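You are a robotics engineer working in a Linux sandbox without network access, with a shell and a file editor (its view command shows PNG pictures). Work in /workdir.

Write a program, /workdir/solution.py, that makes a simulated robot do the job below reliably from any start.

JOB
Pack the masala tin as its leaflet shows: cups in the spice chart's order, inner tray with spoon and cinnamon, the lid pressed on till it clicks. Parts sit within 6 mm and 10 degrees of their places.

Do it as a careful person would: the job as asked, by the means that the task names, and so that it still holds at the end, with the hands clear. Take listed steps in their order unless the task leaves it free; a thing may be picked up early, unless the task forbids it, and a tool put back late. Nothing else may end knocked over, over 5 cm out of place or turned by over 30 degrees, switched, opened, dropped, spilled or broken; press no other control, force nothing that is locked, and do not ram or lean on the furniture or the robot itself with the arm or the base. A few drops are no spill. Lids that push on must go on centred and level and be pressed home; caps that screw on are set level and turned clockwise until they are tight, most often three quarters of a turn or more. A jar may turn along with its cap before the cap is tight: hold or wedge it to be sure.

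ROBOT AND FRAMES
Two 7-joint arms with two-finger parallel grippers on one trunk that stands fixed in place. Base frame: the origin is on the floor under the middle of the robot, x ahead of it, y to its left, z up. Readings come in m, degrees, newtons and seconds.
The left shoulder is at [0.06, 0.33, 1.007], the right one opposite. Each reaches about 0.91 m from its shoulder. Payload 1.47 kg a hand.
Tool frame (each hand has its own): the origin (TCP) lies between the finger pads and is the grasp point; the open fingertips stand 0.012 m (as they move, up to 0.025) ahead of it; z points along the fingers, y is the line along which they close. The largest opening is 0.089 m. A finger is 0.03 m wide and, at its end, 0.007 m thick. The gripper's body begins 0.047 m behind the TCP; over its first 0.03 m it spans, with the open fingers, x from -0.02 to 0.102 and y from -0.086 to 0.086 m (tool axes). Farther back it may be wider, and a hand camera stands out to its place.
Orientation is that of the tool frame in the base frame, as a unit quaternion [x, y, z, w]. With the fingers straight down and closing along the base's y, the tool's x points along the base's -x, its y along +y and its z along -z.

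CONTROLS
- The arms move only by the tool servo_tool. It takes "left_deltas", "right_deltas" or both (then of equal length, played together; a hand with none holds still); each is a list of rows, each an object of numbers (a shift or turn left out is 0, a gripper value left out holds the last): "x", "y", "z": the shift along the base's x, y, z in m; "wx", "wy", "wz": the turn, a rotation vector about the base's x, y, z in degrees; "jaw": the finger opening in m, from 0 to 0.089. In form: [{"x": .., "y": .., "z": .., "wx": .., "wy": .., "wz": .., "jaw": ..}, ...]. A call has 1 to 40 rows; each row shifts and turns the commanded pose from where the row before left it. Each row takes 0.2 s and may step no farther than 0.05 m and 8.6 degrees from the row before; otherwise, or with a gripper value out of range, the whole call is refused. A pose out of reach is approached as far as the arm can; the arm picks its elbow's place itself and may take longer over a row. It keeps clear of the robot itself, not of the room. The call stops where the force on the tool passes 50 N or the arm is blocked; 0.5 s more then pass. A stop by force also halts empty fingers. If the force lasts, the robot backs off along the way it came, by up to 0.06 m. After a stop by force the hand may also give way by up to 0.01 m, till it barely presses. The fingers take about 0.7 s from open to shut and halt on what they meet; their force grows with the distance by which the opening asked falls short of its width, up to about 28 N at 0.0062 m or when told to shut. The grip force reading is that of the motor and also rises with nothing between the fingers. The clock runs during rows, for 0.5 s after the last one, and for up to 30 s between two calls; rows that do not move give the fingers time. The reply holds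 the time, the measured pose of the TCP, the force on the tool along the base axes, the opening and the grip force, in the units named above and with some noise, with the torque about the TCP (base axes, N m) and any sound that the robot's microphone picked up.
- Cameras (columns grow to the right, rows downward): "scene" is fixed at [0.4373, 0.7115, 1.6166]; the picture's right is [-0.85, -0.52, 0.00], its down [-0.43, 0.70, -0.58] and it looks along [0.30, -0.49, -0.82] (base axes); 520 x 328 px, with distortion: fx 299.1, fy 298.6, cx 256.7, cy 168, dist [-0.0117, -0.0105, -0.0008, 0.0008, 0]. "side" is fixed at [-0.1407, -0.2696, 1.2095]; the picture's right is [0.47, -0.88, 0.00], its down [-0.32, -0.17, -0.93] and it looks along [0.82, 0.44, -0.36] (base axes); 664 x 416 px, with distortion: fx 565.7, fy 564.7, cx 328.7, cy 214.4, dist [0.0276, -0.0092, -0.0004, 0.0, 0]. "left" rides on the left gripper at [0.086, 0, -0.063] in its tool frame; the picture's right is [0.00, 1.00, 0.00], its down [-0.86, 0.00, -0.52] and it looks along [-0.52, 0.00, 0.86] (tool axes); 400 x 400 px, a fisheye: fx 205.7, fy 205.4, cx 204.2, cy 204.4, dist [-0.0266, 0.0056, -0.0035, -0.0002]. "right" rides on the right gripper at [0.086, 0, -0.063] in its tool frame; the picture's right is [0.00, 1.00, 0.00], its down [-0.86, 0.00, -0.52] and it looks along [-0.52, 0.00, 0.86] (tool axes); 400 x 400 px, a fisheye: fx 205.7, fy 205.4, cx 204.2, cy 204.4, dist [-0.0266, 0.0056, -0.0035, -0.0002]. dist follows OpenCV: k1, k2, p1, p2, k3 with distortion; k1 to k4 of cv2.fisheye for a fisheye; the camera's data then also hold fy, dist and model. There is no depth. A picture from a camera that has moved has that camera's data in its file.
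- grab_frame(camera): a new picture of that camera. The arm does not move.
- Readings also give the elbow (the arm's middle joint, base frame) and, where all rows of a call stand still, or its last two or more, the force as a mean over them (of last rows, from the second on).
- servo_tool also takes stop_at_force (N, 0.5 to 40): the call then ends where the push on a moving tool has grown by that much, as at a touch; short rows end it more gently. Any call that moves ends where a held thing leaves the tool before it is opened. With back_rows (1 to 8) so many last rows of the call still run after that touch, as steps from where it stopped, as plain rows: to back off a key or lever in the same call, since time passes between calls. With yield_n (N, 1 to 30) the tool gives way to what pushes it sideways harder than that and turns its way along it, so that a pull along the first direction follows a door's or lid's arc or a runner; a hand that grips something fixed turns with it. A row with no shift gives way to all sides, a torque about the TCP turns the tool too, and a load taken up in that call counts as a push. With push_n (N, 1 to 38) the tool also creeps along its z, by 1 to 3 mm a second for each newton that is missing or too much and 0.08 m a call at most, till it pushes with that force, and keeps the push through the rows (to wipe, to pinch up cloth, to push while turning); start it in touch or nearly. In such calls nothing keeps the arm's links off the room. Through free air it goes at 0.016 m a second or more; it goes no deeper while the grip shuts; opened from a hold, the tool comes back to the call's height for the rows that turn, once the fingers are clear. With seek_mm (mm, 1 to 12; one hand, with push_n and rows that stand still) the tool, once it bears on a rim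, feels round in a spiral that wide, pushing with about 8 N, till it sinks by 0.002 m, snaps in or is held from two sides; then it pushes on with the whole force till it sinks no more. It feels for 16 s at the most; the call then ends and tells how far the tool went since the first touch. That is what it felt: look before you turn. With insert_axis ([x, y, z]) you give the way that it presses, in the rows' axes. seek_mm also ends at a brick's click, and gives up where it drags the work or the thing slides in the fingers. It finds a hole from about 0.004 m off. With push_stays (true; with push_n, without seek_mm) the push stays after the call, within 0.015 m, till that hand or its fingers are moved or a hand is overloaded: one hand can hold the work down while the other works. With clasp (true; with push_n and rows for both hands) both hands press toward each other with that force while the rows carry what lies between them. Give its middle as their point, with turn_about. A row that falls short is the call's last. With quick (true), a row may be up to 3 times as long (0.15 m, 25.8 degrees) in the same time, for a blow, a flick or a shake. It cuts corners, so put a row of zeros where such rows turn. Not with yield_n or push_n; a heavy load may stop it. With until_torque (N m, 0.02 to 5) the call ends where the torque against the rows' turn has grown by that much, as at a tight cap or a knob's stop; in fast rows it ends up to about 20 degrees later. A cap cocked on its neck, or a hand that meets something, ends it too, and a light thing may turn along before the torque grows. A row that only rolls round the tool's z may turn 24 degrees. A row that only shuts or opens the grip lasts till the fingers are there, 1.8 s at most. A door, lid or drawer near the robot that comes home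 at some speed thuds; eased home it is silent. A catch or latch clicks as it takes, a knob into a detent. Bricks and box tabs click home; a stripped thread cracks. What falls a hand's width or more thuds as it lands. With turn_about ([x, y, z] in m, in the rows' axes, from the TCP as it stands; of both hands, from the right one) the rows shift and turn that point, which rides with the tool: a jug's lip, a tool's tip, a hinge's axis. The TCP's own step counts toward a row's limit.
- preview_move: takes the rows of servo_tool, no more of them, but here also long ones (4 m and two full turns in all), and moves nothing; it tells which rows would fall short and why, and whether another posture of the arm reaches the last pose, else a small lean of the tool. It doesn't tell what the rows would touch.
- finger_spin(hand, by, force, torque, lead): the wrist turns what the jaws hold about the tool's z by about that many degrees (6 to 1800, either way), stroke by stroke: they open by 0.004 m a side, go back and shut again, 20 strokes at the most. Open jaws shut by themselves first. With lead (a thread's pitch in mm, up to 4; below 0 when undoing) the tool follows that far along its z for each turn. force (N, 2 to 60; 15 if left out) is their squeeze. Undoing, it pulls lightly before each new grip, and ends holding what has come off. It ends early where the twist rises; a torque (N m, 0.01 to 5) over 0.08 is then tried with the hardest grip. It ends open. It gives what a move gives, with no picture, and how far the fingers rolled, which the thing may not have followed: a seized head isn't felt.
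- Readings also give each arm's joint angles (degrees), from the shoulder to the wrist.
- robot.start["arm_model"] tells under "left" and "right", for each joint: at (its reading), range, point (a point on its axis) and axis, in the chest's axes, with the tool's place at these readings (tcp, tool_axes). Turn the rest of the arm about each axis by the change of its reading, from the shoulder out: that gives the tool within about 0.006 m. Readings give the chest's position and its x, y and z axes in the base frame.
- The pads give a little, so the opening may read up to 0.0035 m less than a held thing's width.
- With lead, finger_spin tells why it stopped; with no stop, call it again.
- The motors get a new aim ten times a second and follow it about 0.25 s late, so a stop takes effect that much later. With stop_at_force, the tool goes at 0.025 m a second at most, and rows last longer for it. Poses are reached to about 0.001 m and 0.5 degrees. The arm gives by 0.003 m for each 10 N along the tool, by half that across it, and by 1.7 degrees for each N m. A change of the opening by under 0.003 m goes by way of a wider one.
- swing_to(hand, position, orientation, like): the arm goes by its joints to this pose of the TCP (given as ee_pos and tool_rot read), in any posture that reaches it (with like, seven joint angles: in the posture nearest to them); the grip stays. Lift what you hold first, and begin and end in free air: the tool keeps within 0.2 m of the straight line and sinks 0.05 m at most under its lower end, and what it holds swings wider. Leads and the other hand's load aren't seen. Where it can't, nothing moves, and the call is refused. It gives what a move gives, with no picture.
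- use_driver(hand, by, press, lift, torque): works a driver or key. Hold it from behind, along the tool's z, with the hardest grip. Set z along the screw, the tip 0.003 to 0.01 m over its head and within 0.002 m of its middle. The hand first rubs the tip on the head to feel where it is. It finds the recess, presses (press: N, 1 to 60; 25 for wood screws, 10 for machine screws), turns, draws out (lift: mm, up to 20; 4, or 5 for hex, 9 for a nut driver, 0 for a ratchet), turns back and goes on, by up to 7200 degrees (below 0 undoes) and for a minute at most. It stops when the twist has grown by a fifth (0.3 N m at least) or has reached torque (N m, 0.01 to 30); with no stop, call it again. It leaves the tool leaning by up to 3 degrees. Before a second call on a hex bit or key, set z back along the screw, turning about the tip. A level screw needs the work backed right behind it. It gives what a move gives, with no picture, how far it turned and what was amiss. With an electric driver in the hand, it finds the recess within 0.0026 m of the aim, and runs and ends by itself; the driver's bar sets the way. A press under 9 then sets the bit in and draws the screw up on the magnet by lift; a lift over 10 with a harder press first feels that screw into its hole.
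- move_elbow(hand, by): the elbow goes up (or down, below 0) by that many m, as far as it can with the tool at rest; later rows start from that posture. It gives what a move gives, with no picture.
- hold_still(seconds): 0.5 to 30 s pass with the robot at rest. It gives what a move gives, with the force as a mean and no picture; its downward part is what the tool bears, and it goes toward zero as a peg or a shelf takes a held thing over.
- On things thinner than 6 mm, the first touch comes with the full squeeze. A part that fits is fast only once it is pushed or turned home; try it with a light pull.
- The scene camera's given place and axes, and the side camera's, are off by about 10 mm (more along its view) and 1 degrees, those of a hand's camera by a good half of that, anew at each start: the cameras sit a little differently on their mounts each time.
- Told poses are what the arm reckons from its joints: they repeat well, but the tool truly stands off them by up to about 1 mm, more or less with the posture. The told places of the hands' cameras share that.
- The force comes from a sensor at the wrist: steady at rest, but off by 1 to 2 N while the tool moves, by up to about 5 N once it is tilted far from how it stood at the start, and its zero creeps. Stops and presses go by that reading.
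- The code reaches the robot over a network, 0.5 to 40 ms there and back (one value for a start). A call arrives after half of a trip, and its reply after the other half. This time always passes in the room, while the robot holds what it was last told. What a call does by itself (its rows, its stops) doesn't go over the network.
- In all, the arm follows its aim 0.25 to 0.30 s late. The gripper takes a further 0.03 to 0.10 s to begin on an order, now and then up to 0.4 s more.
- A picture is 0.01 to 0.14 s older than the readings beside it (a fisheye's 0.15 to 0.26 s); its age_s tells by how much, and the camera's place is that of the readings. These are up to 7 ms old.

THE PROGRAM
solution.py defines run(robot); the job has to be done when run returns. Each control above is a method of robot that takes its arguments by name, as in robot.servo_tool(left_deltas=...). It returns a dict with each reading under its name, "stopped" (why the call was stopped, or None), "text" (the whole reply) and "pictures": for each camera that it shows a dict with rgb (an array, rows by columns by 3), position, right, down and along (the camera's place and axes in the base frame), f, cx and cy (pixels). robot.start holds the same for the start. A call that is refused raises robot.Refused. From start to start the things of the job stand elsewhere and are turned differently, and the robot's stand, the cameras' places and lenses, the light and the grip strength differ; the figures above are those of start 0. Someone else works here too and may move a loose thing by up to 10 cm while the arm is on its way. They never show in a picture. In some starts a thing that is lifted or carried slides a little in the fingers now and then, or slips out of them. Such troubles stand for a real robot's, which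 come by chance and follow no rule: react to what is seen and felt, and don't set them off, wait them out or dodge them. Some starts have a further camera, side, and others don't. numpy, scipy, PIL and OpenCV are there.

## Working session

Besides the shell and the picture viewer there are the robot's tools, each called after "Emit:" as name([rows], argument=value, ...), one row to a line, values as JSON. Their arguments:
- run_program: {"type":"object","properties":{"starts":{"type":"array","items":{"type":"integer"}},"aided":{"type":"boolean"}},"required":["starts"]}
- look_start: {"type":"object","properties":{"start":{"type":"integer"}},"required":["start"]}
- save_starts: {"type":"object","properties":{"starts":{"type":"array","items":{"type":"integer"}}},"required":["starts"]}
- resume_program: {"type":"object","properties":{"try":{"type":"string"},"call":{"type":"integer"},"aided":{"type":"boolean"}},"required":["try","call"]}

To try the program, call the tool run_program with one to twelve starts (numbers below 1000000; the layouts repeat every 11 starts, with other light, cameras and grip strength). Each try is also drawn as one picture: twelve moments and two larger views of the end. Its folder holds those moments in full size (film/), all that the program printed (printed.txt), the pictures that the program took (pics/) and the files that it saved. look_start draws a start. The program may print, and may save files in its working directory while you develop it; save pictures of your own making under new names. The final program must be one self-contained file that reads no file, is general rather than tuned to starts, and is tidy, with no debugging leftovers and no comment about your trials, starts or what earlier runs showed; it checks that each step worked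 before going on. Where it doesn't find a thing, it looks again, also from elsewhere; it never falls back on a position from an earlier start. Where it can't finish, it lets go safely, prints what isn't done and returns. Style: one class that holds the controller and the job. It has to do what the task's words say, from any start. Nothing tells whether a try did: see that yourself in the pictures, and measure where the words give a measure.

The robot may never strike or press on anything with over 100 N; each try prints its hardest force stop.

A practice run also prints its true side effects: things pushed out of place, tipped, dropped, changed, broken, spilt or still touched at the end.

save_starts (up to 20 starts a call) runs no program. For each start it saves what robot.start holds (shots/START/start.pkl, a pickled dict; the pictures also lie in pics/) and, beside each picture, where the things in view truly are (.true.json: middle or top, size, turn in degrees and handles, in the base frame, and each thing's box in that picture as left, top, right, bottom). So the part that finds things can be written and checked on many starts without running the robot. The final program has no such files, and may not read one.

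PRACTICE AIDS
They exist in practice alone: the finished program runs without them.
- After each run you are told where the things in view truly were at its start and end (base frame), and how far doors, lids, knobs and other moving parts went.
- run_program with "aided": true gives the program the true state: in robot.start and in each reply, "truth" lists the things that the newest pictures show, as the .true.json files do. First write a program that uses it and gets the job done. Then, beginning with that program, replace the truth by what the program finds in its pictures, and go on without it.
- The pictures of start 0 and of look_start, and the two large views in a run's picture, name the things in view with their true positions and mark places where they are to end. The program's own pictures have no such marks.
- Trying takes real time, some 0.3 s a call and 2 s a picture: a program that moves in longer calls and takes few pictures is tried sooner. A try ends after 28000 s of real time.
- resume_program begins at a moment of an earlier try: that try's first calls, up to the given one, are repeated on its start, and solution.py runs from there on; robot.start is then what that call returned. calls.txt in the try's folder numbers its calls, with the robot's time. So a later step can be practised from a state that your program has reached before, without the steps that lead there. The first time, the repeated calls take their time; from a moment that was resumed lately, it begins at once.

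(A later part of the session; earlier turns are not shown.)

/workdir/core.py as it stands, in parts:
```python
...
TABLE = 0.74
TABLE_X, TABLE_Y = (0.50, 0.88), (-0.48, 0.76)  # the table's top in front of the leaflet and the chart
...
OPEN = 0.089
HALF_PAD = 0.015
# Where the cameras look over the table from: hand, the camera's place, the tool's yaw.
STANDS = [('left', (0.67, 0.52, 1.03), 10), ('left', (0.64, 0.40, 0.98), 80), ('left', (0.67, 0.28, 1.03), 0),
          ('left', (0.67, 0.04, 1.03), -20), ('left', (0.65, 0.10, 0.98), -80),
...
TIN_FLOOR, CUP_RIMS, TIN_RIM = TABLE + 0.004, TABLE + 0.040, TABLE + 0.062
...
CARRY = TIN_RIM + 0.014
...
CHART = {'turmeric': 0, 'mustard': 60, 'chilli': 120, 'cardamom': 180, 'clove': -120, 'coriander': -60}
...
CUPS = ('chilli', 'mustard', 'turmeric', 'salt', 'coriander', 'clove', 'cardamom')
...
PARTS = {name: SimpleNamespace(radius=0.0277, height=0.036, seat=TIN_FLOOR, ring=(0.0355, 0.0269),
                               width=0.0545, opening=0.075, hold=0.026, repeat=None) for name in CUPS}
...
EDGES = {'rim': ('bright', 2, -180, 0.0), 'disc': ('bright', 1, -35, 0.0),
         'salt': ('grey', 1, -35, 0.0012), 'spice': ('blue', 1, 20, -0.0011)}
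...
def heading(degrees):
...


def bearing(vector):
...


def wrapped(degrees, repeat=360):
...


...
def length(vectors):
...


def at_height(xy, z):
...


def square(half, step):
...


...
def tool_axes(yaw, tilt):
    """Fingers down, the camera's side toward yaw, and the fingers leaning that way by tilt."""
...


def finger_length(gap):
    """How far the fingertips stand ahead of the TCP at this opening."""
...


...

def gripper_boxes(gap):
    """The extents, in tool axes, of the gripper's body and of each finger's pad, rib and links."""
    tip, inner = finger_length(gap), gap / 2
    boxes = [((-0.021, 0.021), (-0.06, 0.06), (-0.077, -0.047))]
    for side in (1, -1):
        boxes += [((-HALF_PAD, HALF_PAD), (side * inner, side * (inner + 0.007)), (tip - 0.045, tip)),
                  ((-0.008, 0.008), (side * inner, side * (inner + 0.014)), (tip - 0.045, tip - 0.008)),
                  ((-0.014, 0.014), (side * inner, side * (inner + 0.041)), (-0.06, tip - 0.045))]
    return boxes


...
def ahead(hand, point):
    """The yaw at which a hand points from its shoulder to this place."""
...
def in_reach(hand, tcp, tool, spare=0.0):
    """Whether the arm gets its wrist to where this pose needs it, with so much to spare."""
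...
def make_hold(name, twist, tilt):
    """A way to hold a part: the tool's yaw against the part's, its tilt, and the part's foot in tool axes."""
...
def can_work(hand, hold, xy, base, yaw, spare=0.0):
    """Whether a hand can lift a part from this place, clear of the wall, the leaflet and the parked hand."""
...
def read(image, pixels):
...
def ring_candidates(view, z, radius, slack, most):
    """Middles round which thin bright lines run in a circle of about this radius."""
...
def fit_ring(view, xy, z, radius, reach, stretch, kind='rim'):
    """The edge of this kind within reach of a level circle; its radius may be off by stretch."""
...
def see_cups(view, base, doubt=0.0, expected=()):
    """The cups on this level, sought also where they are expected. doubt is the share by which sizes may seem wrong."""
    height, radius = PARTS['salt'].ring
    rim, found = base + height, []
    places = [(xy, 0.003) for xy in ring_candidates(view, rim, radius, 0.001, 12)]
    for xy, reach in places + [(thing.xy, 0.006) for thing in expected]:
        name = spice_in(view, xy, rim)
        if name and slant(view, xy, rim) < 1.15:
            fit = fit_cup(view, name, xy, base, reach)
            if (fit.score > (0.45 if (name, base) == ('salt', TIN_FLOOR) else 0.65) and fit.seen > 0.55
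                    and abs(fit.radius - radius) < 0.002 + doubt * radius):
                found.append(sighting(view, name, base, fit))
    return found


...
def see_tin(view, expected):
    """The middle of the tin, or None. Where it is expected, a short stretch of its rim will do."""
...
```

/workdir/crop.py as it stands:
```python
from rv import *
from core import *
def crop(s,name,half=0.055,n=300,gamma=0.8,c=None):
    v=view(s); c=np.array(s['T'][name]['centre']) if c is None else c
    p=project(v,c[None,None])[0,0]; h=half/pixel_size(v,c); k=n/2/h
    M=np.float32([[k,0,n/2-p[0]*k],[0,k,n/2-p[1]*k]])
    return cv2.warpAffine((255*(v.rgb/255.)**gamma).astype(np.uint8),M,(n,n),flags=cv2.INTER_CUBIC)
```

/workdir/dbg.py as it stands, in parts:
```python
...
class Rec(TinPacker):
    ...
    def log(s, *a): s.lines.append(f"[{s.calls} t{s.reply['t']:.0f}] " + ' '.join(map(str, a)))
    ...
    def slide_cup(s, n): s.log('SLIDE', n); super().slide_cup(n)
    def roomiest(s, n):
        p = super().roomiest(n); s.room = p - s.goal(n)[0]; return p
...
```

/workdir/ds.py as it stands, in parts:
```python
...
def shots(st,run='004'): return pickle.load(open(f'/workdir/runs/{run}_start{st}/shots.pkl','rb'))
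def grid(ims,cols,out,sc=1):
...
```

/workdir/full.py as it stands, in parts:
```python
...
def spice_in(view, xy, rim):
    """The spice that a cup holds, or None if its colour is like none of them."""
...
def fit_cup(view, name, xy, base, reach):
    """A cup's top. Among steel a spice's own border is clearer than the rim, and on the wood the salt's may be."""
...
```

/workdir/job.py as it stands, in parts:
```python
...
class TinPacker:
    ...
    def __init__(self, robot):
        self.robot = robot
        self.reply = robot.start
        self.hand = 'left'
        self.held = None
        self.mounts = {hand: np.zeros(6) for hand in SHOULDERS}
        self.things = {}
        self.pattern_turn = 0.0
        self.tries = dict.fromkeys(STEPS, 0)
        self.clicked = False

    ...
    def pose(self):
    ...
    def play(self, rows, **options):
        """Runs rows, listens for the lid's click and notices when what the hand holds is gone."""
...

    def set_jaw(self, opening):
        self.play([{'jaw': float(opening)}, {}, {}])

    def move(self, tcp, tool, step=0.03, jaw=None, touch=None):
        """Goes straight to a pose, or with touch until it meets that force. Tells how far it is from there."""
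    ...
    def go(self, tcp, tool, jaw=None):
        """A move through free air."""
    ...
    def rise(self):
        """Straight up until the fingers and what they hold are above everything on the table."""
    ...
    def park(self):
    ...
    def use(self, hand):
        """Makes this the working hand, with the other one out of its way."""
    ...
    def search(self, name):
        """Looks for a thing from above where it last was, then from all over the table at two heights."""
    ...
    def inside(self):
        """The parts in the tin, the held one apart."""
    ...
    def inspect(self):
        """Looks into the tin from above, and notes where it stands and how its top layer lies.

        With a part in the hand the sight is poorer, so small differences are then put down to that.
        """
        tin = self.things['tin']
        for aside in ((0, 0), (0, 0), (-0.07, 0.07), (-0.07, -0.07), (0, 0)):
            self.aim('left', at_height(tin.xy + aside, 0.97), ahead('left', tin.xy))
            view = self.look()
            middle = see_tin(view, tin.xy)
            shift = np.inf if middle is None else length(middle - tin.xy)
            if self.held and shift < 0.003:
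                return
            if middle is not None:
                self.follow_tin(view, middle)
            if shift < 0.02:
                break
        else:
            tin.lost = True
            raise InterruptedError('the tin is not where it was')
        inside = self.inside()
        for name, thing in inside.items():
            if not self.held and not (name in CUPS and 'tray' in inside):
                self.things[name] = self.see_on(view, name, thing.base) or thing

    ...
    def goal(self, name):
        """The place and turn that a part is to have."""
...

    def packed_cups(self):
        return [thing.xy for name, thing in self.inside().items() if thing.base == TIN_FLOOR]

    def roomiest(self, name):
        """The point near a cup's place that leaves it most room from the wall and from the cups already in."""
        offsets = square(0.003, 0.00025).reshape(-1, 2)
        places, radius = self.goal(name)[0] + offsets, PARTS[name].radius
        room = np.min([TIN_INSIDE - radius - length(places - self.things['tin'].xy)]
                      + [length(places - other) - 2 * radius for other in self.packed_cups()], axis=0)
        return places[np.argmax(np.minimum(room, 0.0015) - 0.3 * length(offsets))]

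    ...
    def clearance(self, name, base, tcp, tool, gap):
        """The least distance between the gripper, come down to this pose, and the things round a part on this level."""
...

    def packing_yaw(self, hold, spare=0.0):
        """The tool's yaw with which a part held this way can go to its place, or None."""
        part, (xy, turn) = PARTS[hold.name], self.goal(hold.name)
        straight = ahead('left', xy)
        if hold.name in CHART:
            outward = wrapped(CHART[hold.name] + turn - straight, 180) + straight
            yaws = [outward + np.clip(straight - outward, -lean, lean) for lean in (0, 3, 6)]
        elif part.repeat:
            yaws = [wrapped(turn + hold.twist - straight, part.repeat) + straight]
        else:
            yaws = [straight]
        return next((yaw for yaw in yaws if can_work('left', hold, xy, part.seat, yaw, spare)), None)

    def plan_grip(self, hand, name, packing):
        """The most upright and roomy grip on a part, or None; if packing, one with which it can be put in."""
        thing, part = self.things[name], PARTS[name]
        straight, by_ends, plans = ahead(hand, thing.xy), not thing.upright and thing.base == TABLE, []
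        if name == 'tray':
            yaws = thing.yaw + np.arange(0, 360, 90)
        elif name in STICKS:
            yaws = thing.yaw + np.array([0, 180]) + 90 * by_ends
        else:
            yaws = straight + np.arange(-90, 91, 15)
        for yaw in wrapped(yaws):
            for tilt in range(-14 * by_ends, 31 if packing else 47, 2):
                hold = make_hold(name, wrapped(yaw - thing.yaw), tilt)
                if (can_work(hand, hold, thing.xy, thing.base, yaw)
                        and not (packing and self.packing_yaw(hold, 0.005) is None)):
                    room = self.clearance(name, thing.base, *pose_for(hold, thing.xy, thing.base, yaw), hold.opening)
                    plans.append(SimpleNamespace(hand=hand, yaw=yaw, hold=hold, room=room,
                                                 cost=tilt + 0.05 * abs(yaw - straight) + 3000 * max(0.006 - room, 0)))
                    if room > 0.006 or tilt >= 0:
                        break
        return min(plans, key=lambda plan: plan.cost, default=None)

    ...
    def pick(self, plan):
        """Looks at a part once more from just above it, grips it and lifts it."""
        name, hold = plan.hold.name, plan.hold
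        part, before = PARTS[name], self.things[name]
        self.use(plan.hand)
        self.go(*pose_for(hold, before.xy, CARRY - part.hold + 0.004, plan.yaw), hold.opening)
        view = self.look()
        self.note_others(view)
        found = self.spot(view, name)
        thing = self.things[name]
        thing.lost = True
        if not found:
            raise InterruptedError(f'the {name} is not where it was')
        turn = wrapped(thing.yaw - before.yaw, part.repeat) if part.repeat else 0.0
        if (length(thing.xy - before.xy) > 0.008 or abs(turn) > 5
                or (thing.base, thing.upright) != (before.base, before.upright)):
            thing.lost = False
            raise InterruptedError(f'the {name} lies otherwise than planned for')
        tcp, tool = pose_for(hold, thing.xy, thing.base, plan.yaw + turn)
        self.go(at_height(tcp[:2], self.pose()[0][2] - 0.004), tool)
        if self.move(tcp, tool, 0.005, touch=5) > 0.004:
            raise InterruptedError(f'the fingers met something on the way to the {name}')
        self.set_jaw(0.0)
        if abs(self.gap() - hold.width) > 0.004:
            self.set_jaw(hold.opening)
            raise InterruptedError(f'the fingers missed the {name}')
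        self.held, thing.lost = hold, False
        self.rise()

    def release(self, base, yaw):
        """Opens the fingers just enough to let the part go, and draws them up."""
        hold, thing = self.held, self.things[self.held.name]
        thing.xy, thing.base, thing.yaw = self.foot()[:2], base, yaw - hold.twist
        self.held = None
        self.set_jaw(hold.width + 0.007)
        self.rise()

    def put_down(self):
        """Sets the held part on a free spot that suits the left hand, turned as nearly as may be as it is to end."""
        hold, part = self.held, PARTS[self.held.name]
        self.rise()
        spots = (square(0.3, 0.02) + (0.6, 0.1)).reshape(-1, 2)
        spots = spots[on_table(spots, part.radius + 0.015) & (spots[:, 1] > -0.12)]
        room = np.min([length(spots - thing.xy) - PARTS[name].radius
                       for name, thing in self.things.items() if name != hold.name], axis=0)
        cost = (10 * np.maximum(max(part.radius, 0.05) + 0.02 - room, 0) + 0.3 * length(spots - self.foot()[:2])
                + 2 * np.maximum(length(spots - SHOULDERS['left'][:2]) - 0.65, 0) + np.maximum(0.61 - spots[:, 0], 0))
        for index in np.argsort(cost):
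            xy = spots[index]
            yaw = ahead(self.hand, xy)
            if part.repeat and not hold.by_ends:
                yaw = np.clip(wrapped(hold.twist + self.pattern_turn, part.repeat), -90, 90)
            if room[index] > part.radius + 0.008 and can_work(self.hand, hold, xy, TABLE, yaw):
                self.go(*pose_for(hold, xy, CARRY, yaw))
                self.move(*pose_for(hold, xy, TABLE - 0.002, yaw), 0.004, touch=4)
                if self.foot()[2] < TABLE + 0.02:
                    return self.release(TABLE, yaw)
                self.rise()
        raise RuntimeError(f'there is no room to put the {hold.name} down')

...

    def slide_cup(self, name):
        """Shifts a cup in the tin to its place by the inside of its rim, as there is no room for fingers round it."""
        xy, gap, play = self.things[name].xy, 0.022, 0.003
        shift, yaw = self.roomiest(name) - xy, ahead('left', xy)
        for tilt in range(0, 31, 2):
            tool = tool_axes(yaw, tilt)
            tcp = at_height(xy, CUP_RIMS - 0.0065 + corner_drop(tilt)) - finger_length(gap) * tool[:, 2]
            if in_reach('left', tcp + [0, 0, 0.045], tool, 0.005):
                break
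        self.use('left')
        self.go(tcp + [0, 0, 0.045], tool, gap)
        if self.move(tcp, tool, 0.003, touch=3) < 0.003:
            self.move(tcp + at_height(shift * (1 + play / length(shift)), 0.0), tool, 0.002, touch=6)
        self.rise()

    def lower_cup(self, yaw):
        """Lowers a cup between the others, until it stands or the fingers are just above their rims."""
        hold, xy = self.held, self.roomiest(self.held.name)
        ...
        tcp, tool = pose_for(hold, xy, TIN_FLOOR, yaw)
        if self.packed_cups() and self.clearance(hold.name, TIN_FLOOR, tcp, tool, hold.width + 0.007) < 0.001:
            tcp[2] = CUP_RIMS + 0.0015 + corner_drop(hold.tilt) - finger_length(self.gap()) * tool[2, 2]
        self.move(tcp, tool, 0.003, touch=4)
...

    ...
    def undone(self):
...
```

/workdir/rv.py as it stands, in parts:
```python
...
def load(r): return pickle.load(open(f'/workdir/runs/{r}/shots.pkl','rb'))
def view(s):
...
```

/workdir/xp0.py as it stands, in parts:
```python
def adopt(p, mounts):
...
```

```bash
cd /workdir && cp core.py core_v2.py && cp job.py job_v2.py && python3 - <<'E'
s=open('job.py').read()
def rep(a,b):
    global s
    assert s.count(a)==1,(s.count(a),a); s=s.replace(a,b)
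rep("""    def set_jaw(self, opening):
        self.play([{'jaw': float(opening)}, {}, {}])
""","""    def set_jaw(self, *openings):
        self.play([row for opening in openings for row in ({'jaw': float(opening)}, {}, {})])
""")
rep("if self.held and shift < 0.003:","if self.held and shift < 0.004:")
rep("""    def packed_cups(self):
        return [thing.xy for name, thing in self.inside().items() if thing.base == TIN_FLOOR]
""","""    def other_cups(self, name):
        return [thing.xy for other, thing in self.inside().items() if other != name and thing.base == TIN_FLOOR]
""")
rep("for other in self.packed_cups()], axis=0)","for other in self.other_cups(name)], axis=0)")
rep("np.minimum(room, 0.0015)","np.minimum(room, 0.001)")
rep("if self.packed_cups() and","if self.other_cups(hold.name) and")
rep("CUP_RIMS + 0.0015 + corner_drop","CUP_RIMS + 0.001 + corner_drop")
a=s.index("    def packing_yaw"); b=s.index("    def plan_grip")
s=s[:a]+'''    def packing_yaw(self, hold, spare=0.0, shift=0.0):
        """The tool's yaw with which a part held this way can go to its place, were the tin shifted so; or None."""
        part, (xy, turn) = PARTS[hold.name], self.goal(hold.name)
        straight = ahead('left', xy)
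        if hold.name in CHART:
            radials = sorted(wrapped(CHART[hold.name] + turn + np.array([0, 180])), key=lambda yaw: abs(yaw - straight))
            yaws = [yaw + np.clip(straight - yaw, -lean, lean) for yaw in radials for lean in (0, 3, 6)]
        elif part.repeat:
            yaws = [wrapped(turn + hold.twist - straight, part.repeat) + straight]
        else:
            yaws = [straight]
        return next((yaw for yaw in yaws if can_work('left', hold, xy + shift, part.seat, yaw, spare)), None)

    def can_pack(self, names, spare, shift=0.0):
        """Whether the left hand reaches the places of all these parts, were the tin shifted so."""
        return all(any(self.packing_yaw(make_hold(name, 0, tilt), spare, shift) is not None for tilt in PACKING_TILTS)
                   for name in names)

    def room_at(self, spots, *but):
        """How far these spots lie from the nearest thing on the table, the named ones apart."""
        return np.min([length(spots - thing.xy) - PARTS[name].radius for name, thing in self.things.items()
                       if name not in but and thing.base == TABLE] + [np.ones(len(spots))], axis=0)

'''+s[b:]
rep("for tilt in range(-14 * by_ends, 31 if packing else 47, 2):","for tilt in PACKING_TILTS if packing else range(-14 * by_ends, 47, 2):")
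rep('''        """Opens the fingers just enough to let the part go, and draws them up."""''','''        """Opens the fingers, at first so little that they guide a part that drops, and draws them up."""''')
rep("""        self.held = None
        self.set_jaw(hold.width + 0.007)
        self.rise()
""","""        self.held = None
        self.set_jaw(self.gap() + 0.003, self.gap() + 0.007)
        self.rise()
""")
rep("""        room = np.min([length(spots - thing.xy) - PARTS[name].radius
                       for name, thing in self.things.items() if name != hold.name], axis=0)
""","""        room = self.room_at(spots, hold.name)
""")
a=s.index("    def slide_cup"); b=s.index("    def lower_cup")
s=s[:a]+'''    def draw_tin(self):
        """Draws the tin by the inside of its near wall to the nearest free spot at which all places are in reach."""
        tin, gap = self.things['tin'], 0.03
        shifts = square(0.14, 0.01).reshape(-1, 2)
        shifts = shifts[(shifts[:, 0] < -0.4 * np.abs(shifts[:, 1])) & (tin.xy[0] + shifts[:, 0] > TABLE_X[0] + 0.1)]
        cost = length(shifts) + 5 * np.maximum(PARTS['tin'].radius + 0.01 - self.room_at(tin.xy + shifts, 'tin'), 0)
        for shift, tilt in itertools.product(shifts[np.argsort(cost)], range(0, 31, 6)):
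            yaw = bearing(-shift)
            tool = tool_axes(yaw, tilt)
            tcp = at_height(tin.xy - 0.075 * heading(yaw), TIN_RIM - 0.006) - tool @ lower_corners(gap)
            if in_reach('left', tcp + [0, 0, 0.025], tool, 0.005) and self.can_pack(self.undone(), 0.012, shift):
                break
        else:
            raise RuntimeError('the tin stands out of reach')
        self.use('left')
        self.go(tcp + [0, 0, 0.025], tool, gap)
        tin.lost = True
        if self.move(tcp, tool, 0.003, touch=4) < 0.002:
            self.move(tcp + at_height(shift - 0.01 * heading(yaw), 0.0), tool, 0.004, touch=20)
            self.move(self.pose()[0] + at_height(0.006 * heading(yaw), 0.0), tool)
        self.rise()

    def slide_cup(self, name):
        """Shifts a cup in the tin to its place with the fingertips on its rim, as there is no room for them round it."""
        xy, gap = self.things[name].xy, 0.039
        for tilt in range(10, 31, 2):
            yaw = self.packing_yaw(make_hold(name, 0, tilt), 0.005)
            if yaw is not None:
                break
        else:
            raise InterruptedError(f'the {name} is out of reach')
        tool = tool_axes(yaw, tilt)
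        tcp = at_height(xy - 0.01 * heading(yaw), CUP_RIMS) - tool @ lower_corners(gap)
        x, y = (self.roomiest(name) - xy) / 8
        self.use('left')
        self.go(tcp + [0, 0, CARRY - CUP_RIMS], tool, gap)
        if self.move(tcp + [0, 0, 0.002], tool, 0.004, touch=4) < 0.002:
            self.play([{}] * 3 + [{'x': x, 'y': y}] * 8 + [{}] * 2, push_n=3, insert_axis=[0, 0, -1])
        self.rise()

'''+s[b:]
rep("""        thing = self.things[name]
        plan = self.plan_grip('left', name, packing=True) if""","""        if not self.can_pack(self.undone(), 0.005):
            return self.draw_tin()
        thing = self.things[name]
        plan = self.plan_grip('left', name, packing=True) if""")
open('job.py','w').write(s)
s=open('core.py').read()
rep("HALF_PAD = 0.015\n","HALF_PAD = 0.015\nPACKING_TILTS = range(0, 31, 2)\n")
rep('''def gripper_boxes(gap):''','''def lower_corners(gap):
    """The point, in tool axes, between those corners of the fingertips that are lowest when the tool leans."""
    return [-HALF_PAD, 0, finger_length(gap)]


def gripper_boxes(gap):''')
open('core.py','w').write(s)
E
cat > xp.py <<'E'
def XP(p):
    adopt(p, {'left': [-0.3, -0.8, -5.2, 0.2, -0.2, -0.6], 'right': [5.5, 5.1, -0.9, 0.3, 0.2, 0.4]})
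    p.inspect()
    cups = [n for n in CUPS if n in p.inside()]
    def state(): return np.array([p.things[n].xy for n in cups]) * 1e3, np.array([p.T[n]['centre'][:2] for n in cups]) * 1e3
    rng = np.random.default_rng(0); room = p.roomiest
    for n, d in [('salt', None), ('coriander', (-3, -3)), ('coriander', None), ('chilli', (-4, -3)), ('chilli', None), ('mustard', (0, 2)), ('turmeric', (2, 0)), ('turmeric', None), ('salt', (-5, 0)), ('salt', None), ('salt', (-2, -4)), ('salt', None)]:
        a, ta = state()
        p.roomiest = room if d is None else (lambda n: p.things[n].xy + np.array(d) / 1e3)
        want = (p.roomiest(n) - p.things[n].xy) * 1e3
        p.slide_cup(n); p.inspect(); b, tb = state(); i = cups.index(n)
        print(n, 'want', want, 'seen', (b - a)[i], 'true', (tb - ta)[i], 'others', np.delete(length(tb - ta), i), 'err now', (p.things[n].xy - p.goal(n)[0]) * 1e3)
    # pull the tin 8 cm
    p.can_pack = lambda names, spare, shift=0.0: length(shift) > 0.075
    p.draw_tin(); p.search('tin'); p.inspect(); b, tb = state(); print(p.things['tin'].xy * 1e3, p.T['tin'], p.pattern_turn, b - p.things['tin'].xy * 1e3); p.park()
E
cat core.py job.py dbg.py xp0.py xp.py > solution.py
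```

```text
(no output)
```

Emit:
resume_program(try="014_start9", call=109, aided=true)

```text
start 9: the program ran to its end; ended at 380 s after 95 calls; force stops 0; side effects: none; picture: runs/017_start9/film.png
truly, at the start (base frame, m): masala tin middle [0.732, 0.152, 0.771], turned -80.0 degrees; salt cup middle [0.592, -0.129, 0.758], turned -96.0 degrees; turmeric cup middle [0.588, 0.424, 0.758], turned -111.0 degrees; mustard seed cup middle [0.578, 0.282, 0.758], turned -96.0 degrees; chilli powder cup middle [0.573, -0.011, 0.758], turned -74.0 degrees; cardamom cup middle [0.579, 0.548, 0.758], turned -123.0 degrees; clove cup middle [0.621, -0.241, 0.758], turned -94.0 degrees; coriander seed cup middle [0.685, 0.52, 0.758], turned -72.0 degrees; inner tray middle [0.733, 0.359, 0.749], turned -90.0 degrees; spice spoon middle [0.752, -0.228, 0.745], turned -79.0 degrees; cinnamon stick middle [0.721, -0.296, 0.746], turned -85.0 degrees; masala tin lid middle [0.783, -0.085, 0.759], turned -96.0 degrees
truly, at the end (base frame, m): masala tin middle [0.661, 0.122, 0.771], turned -82.0 degrees; salt cup middle [0.655, 0.119, 0.762], turned -72.0 degrees; turmeric cup middle [0.72, 0.12, 0.762], turned -120.0 degrees; mustard seed cup middle [0.691, 0.173, 0.762], turned -33.0 degrees; chilli powder cup middle [0.633, 0.173, 0.762], turned -101.0 degrees; cardamom cup middle [0.579, 0.548, 0.758], turned -123.0 degrees; clove cup middle [0.621, -0.241, 0.758], turned -94.0 degrees; coriander seed cup middle [0.69, 0.07, 0.762], turned -148.0 degrees; inner tray middle [0.733, 0.359, 0.749], turned -90.0 degrees; spice spoon middle [0.752, -0.228, 0.745], turned -79.0 degrees; cinnamon stick middle [0.721, -0.296, 0.746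], turned -85.0 degrees; masala tin lid middle [0.783, -0.085, 0.759], turned -96.0 degrees
salt want [3.5 2. ] seen [2.6 0.9] true [2. 1.] others [0. 0. 0. 0.] err now [-0.8 -0.8]
coriander want [-3. -3.] seen [-2.1 -0.9] true [-2. -1.] others [0. 0. 0. 0.] err now [-3.3 -2.9]
coriander want [3.1 2.6] seen [2.7 1.5] true [3. 3.] others [0. 0. 0. 0.] err now [-0.6 -0.9]
chilli want [-4. -3.] seen [-4.7 -1.4] true [-4. -3.] others [0. 0. 0. 0.] err now [-4.4 -3.7]
chilli want [4.4 3.7] seen [3.4 3. ] true [3. 4.] others [0. 0. 0. 0.] err now [-1.2 -0.8]
mustard want [0. 2.] seen [-0.3  2.4] true [0. 2.] others [0. 0. 0. 0.] err now [-1.2  2.1]
turmeric want [2. 0.] seen [ 1.5 -0.1] true [1. 0.] others [0. 0. 0. 0.] err now [-0.1 -0.2]
turmeric want [0.1 0.2] seen [-0.4  0. ] true [0. 0.] others [0. 0. 0. 0.] err now [-0.6 -0.4]
salt want [-5.  0.] seen [-0.2 -0.1] true [-4.  0.] others [0. 0. 0. 0.] err now [-0.9 -1. ]
salt want [0.9 1. ] seen [-0.1  0.3] true [0. 1.] others [0. 0. 0. 0.] err now [-0.9 -1. ]
salt want [-2. -4.] seen [ 0.  -0.5] true [-3. -3.] others [0. 0. 0. 0.] err now [-0.9 -1. ]
salt want [0.9 1. ] seen [-0.  0.] true [1. 0.] others [0. 0. 0. 0.] err now [-0.9 -1. ]
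[659.8 120.9] {'name': 'masala tin', 'centre': [0.661, 0.122, 0.771], 'size': [0.18, 0.18, 0.062], 'yaw': -82.0, 'tilt': 0, 'foot_top_z': [0.74, 0.802]} -1.4659167741388472 [[-27.5  51.1]
 [ 30.2  51.3]
 [ 58.5  -1.2]
 [ -0.9  -1. ]
 [ 28.4 -50.5]]
```

```bash
cd /workdir && ls runs | tail -3 && cat > e8.py <<'E'
from crop import *
from ds import grid
S=load('017_start9'); ims=[]
for k,s in enumerate(S):
    v=view(s); c=np.array(s['T']['salt']['centre'][:2])+[-0.0012,-0.001]; tin=np.array(s['T']['tin']['centre'][:2])+[-0.0012,-0.001]
    f=fit_cup(v,'salt',c,TIN_FLOOR,0.003); g=fit_cup(v,'salt',tin,TIN_FLOOR,0.006)
    print(k,'true',((c-tin)*1e3).round(0),spice_in(v,c,0.7795),'at truth %.2f r %.4f'%(f.score,f.radius),((f.xy-c)*1e3).round(1),'from middle %.2f r %.4f'%(g.score,g.radius),((g.xy-c)*1e3).round(1))
grid([crop(S[k],'salt',0.055,400,1.3) for k in (1,9,11,len(S)-1)],4,'a.png')
E
OMP_NUM_THREADS=1 python3 e8.py
```

```text
015_start0
016_start0
017_start9
0 true [-2. -2.] salt at truth 0.68 r 0.0283 [-1.2  0. ] from middle 0.69 r 0.0284 [-1.5  0.4]
1 true [ 0. -1.] salt at truth 0.75 r 0.0280 [-0.8  0.2] from middle 0.77 r 0.0280 [-0.7  0.2]
2 true [ 0. -1.] salt at truth 0.70 r 0.0281 [-0.7  0.5] from middle 0.70 r 0.0282 [-0.9  0.4]
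3 true [ 0. -1.] salt at truth 0.68 r 0.0280 [-0.9 -0.3] from middle 0.69 r 0.0280 [-1.  -0.3]
4 true [ 0. -1.] salt at truth 0.71 r 0.0281 [-0.9  0.3] from middle 0.71 r 0.0282 [-1.   0.4]
5 true [ 0. -1.] salt at truth 0.71 r 0.0281 [-0.4  0.5] from middle 0.72 r 0.0281 [-0.5  0.5]
6 true [ 0. -1.] salt at truth 0.69 r 0.0280 [-0.5  0.6] from middle 0.69 r 0.0281 [-0.7  0.5]
7 true [ 0. -1.] salt at truth 0.70 r 0.0279 [-0.6  0.4] from middle 0.72 r 0.0280 [-0.7  0.3]
8 true [ 0. -1.] salt at truth 0.75 r 0.0279 [-0.5  0.4] from middle 0.75 r 0.0279 [-0.5  0.4]
9 true [-4. -1.] salt at truth 0.70 r 0.0292 [0.9 0.2] from middle 0.71 r 0.0292 [0.9 0.2]
10 true [-4.  0.] salt at truth 0.79 r 0.0291 [0.3 0.7] from middle 0.79 r 0.0291 [0.3 0.7]
11 true [-7. -3.] salt at truth 0.82 r 0.0291 [0.6 0. ] from middle 0.81 r 0.0291 [0.6 0. ]
12 true [-6. -3.] salt at truth 0.79 r 0.0290 [-0.1  0.1] from middle 0.78 r 0.0290 [-0.1  0.1]
13 true [-6. -3.] salt at truth 0.79 r 0.0292 [1.7 1.6] from middle 0.78 r 0.0292 [1.7 1.6]
14 true [-6. -3.] salt at truth 0.82 r 0.0291 [1.  0.7] from middle 0.82 r 0.0291 [1.  0.7]
```

View /workdir/v/a.png

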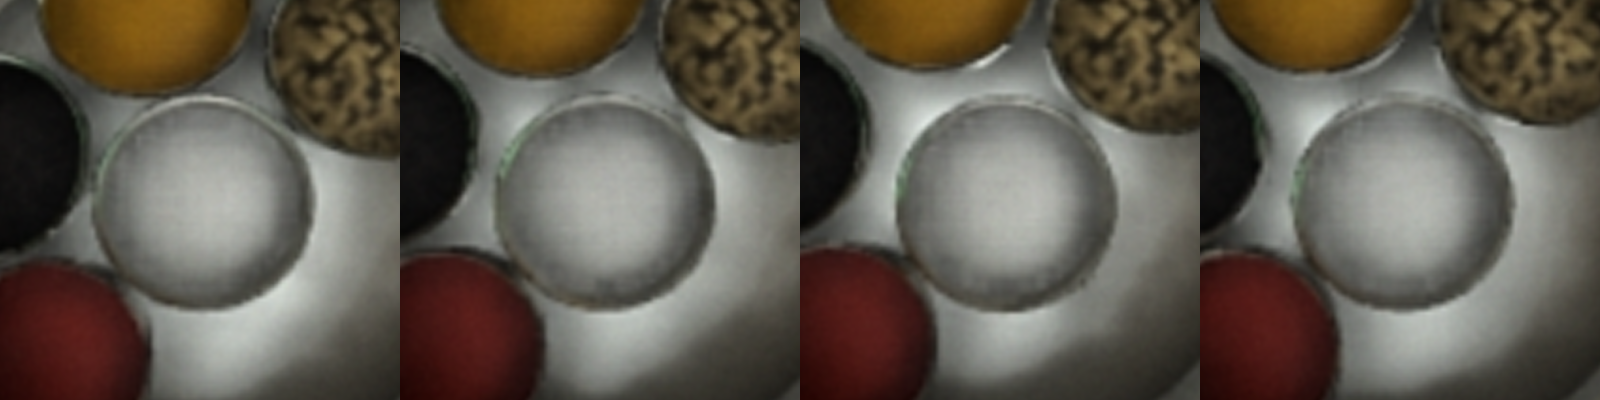

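```bash
cd /workdir && cat > e9.py <<'E'
from rv import *
from core import *
import core, glob, os
V_=[]
for f in sorted(glob.glob('runs/*/shots.pkl')):
    r=f.split('/')[1]
    try: S=load(r)
    except Exception: continue
    for k,s in enumerate(S):
        if not isinstance(s,dict) or s.get('held') or 'inspect' not in s.get('where',[]): continue
        T=s['T']
        if 'salt' in T and abs(T['salt']['centre'][2]-0.762)<0.001 and T['tray']['centre'][2]<0.76:
            v=view(s); tin=np.array(T['tin']['centre'][:2]); m=see_tin(v,tin)
            if m is not None: V_.append((r,k,v,np.array(T['salt']['centre'][:2])+m-tin))
print(len(V_),'views',len({r for r,*_ in V_}),'runs')
def energy(v,s1,s2):
    b=v.bright; h=cv2.GaussianBlur(b,(0,0),s1)-cv2.GaussianBlur(b,(0,0),s2)
    return np.log(np.abs(h)+0.005)
def grad(v,s):
    b=cv2.GaussianBlur(v.bright,(0,0),s); g=np.hypot(cv2.Sobel(b,cv2.CV_32F,1,0),cv2.Sobel(b,cv2.CV_32F,0,1))/8
    return np.log(g+0.005)
for r,k,v,c in V_:
    v.e1=energy(v,0.6,1.5); v.g1=grad(v,0.6)
rng=np.random.default_rng(0)
for name,E in dict(rim=('bright',2,-180,0.0),rim1=('bright',2,-180,0.0012),dark=('bright',2,180,-0.0005),up=('bright',1,60,0.0005),e1=('e1',2,-20,0.0005),g1=('g1',2,-20,0.0005),grey=('grey',1,-35,0.0012)).items():
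    core.EDGES['x']=E; out=[]
    for r,k,v,c in V_:
        f=fit_ring(v,c+rng.uniform(-0.004,0.004,2),TIN_FLOOR+0.0355,0.0269,0.006,0.002,'x'); out.append([f.score,f.radius*1e3,*((f.xy-c)*1e3)])
    o=np.array(out); e=length(o[:,2:])
    print('%5s score min %.2f med %.2f | radius %.1f..%.1f med %.1f | bias'%(name,o[:,0].min(),np.median(o[:,0]),o[:,1].min(),o[:,1].max(),np.median(o[:,1])),np.median(o[:,2:],0).round(1),'err med %.1f p90 %.1f max %.1f'%(np.median(e),np.percentile(e,90),e.max()))
E
OMP_NUM_THREADS=1 python3 e9.py
```

```text
66 views 13 runs
  rim score min 0.53 med 0.69 | radius 26.3..29.4 med 28.1 | bias [-0.5  0.2] err med 0.9 p90 1.8 max 2.8
 rim1 score min 0.54 med 0.69 | radius 24.9..29.4 med 27.1 | bias [-0.1  0.3] err med 1.0 p90 1.9 max 2.5
 dark score min 0.43 med 0.64 | radius 25.1..29.1 med 26.1 | bias [-0.2  0.3] err med 1.0 p90 2.2 max 3.1
   up score min 0.16 med 0.76 | radius 24.9..27.3 med 26.5 | bias [-0.8  0.3] err med 1.1 p90 1.8 max 3.0
   e1 score min 0.27 med 0.46 | radius 24.8..29.0 med 26.1 | bias [0.8 0.3] err med 1.2 p90 2.3 max 4.2
   g1 score min 0.25 med 0.52 | radius 26.0..28.8 med 27.4 | bias [0.7 0.2] err med 1.0 p90 1.5 max 3.6
 grey score min 0.23 med 0.37 | radius 24.3..30.3 med 27.9 | bias [4.5 0.1] err med 6.5 p90 8.4 max 9.7
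```

```bash
cd /workdir && cat > e10.py <<'E'
from rv import *
from core import *
import glob
out=[]
for f in sorted(glob.glob('runs/*/shots.pkl')):
    r=f.split('/')[1]
    try: S=load(r)
    except Exception: continue
    for k,s in enumerate(S):
        if not isinstance(s,dict) or s.get('held') or 'inspect' not in s.get('where',[]): continue
        T=s['T']
        if 'salt' in T and abs(T['salt']['centre'][2]-0.758)<0.001:
            v=view(s); tin=np.array(T['tin']['centre'][:2]); rim=TIN_FLOOR+0.0355
            for xy,reach in [(tin,0.006)]+[(c,0.003) for c in ring_candidates(v,rim,0.0269,0.001,12)]:
                if length(xy-tin)<0.07 and spice_in(v,xy,rim)=='salt':
                    g=fit_cup(v,'salt',xy,TIN_FLOOR,reach); out.append((round(g.score,2),round(g.radius,4),reach,r,k))
print(len(out)); print(sorted(out)[::-1][:10])
E
OMP_NUM_THREADS=1 python3 e10.py
```

```text
43
[(np.float64(0.31), np.float64(0.0281), 0.006, '014_start9', 18), (np.float64(0.31), np.float64(0.028), 0.006, '009_start0', 20), (np.float64(0.3), np.float64(0.0304), 0.006, '009_start4', 22), (np.float64(0.3), np.float64(0.0256), 0.006, '009_start1', 21), (np.float64(0.29), np.float64(0.027), 0.006, '009_start6', 20), (np.float64(0.28), np.float64(0.0285), 0.006, '008_start2', 20), (np.float64(0.28), np.float64(0.0282), 0.006, '014_start0', 21), (np.float64(0.28), np.float64(0.0261), 0.006, '014_start8', 18), (np.float64(0.27), np.float64(0.0296), 0.006, '014_start5', 18), (np.float64(0.27), np.float64(0.0285), 0.006, '014_start3', 18)]
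```

```bash
cd /workdir && python3 - <<'E'
def rep(a,b):
    global s
    assert s.count(a)==1,(s.count(a),a); s=s.replace(a,b)
s=open('core.py').read()
rep("""            if (fit.score > (0.45 if (name, base) == ('salt', TIN_FLOOR) else 0.65) and fit.seen > 0.55
                    and abs(fit.radius - radius) < 0.002 + doubt * radius):
""","""            least, slack = (0.45, 0.003) if (name, base) == ('salt', TIN_FLOOR) else (0.65, 0.002 + doubt * radius)
            if fit.score > least and fit.seen > 0.55 and abs(fit.radius - radius) < slack:
""")
open('core.py','w').write(s)
s=open('job.py').read()
a=s.index("    def slide_cup"); b=s.index("    def lower_cup")
s=s[:a]+'''    def slide_cup(self, name):
        """Shifts a cup in the tin to its place with the fingertips on its rim, as there is no room for them round it."""
        xy, gap, lift = self.things[name].xy, 0.039, [0, 0, CARRY - CUP_RIMS]
        shift, poses = at_height(self.roomiest(name) - xy, 0.0), []
        for tilt, yaw in itertools.product(range(10, 31, 4), range(-90, 91, 15)):
            tool = tool_axes(yaw, tilt)
            tcp = at_height(xy - 0.01 * heading(yaw), CUP_RIMS) - tool @ lower_corners(gap)
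            if all(in_reach('left', end + lift, tool, 0.005) for end in (tcp, tcp + shift)):
                room = min(self.clearance(name, TIN_FLOOR, end, tool, gap) for end in (tcp, tcp + shift))
                poses.append((tilt + 0.05 * abs(yaw) + 6000 * max(0.004 - room, 0), tcp, tool))
        if not poses:
            raise RuntimeError(f'the {name} is out of reach')
        _, tcp, tool = min(poses, key=lambda pose: pose[0])
        self.use('left')
        self.go(tcp + lift, tool, gap)
        if self.move(tcp + [0, 0, 0.002], tool, 0.004, touch=4) < 0.002:
            drag = [{'x': shift[0] / 10, 'y': shift[1] / 10}] * 10
            self.play([{}] * 3 + drag + [{}] * 2, push_n=3, insert_axis=[0, 0, -1])
        self.rise()

'''+s[b:]
open('job.py','w').write(s)
s=open('dbg.py').read()
rep("    def roomiest(s, n):","    def draw_tin(s): s.log('DRAW', s.things['tin'].xy.round(3).tolist()); super().draw_tin()\n    def roomiest(s, n):")
open('dbg.py','w').write(s)
E
cat core.py job.py dbg.py > solution.py && python3 -c "import solution" && cat > sm.py <<'E'
import sys,glob,re,numpy as np
for f in sorted(glob.glob(f'runs/{sys.argv[1]}_*/log.txt'),key=lambda f:int(re.search(r'start(\d+)',f)[1])):
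    L=open(f).read().splitlines(); err={}; notes=[]
    for l in L:
        m=re.search(r'CHECK (\w+).*true \[\s*(\S+)\s+(\S+?)\s*\]',l)
        if m: err[m[1]]=np.hypot(float(m[2]),float(m[3]))
        if re.search(r'!!|SLIDE|DRAW|OVER| lost |thud',l) or ('SURVEY' in l and not l.endswith('missing [] []')): notes.append(re.sub(r"\{.*\}| the ",' ',l)[:110])
    print(f.split('/')[1],L[-1],' '.join('%s%.0f'%(k[:2],v) for k,v in err.items()),'|',open(f.replace('log','printed')).read().strip().splitlines()[-1][:90])
    for n in notes[:14]: print('    ',n)
E
```

```text
(no output)
```

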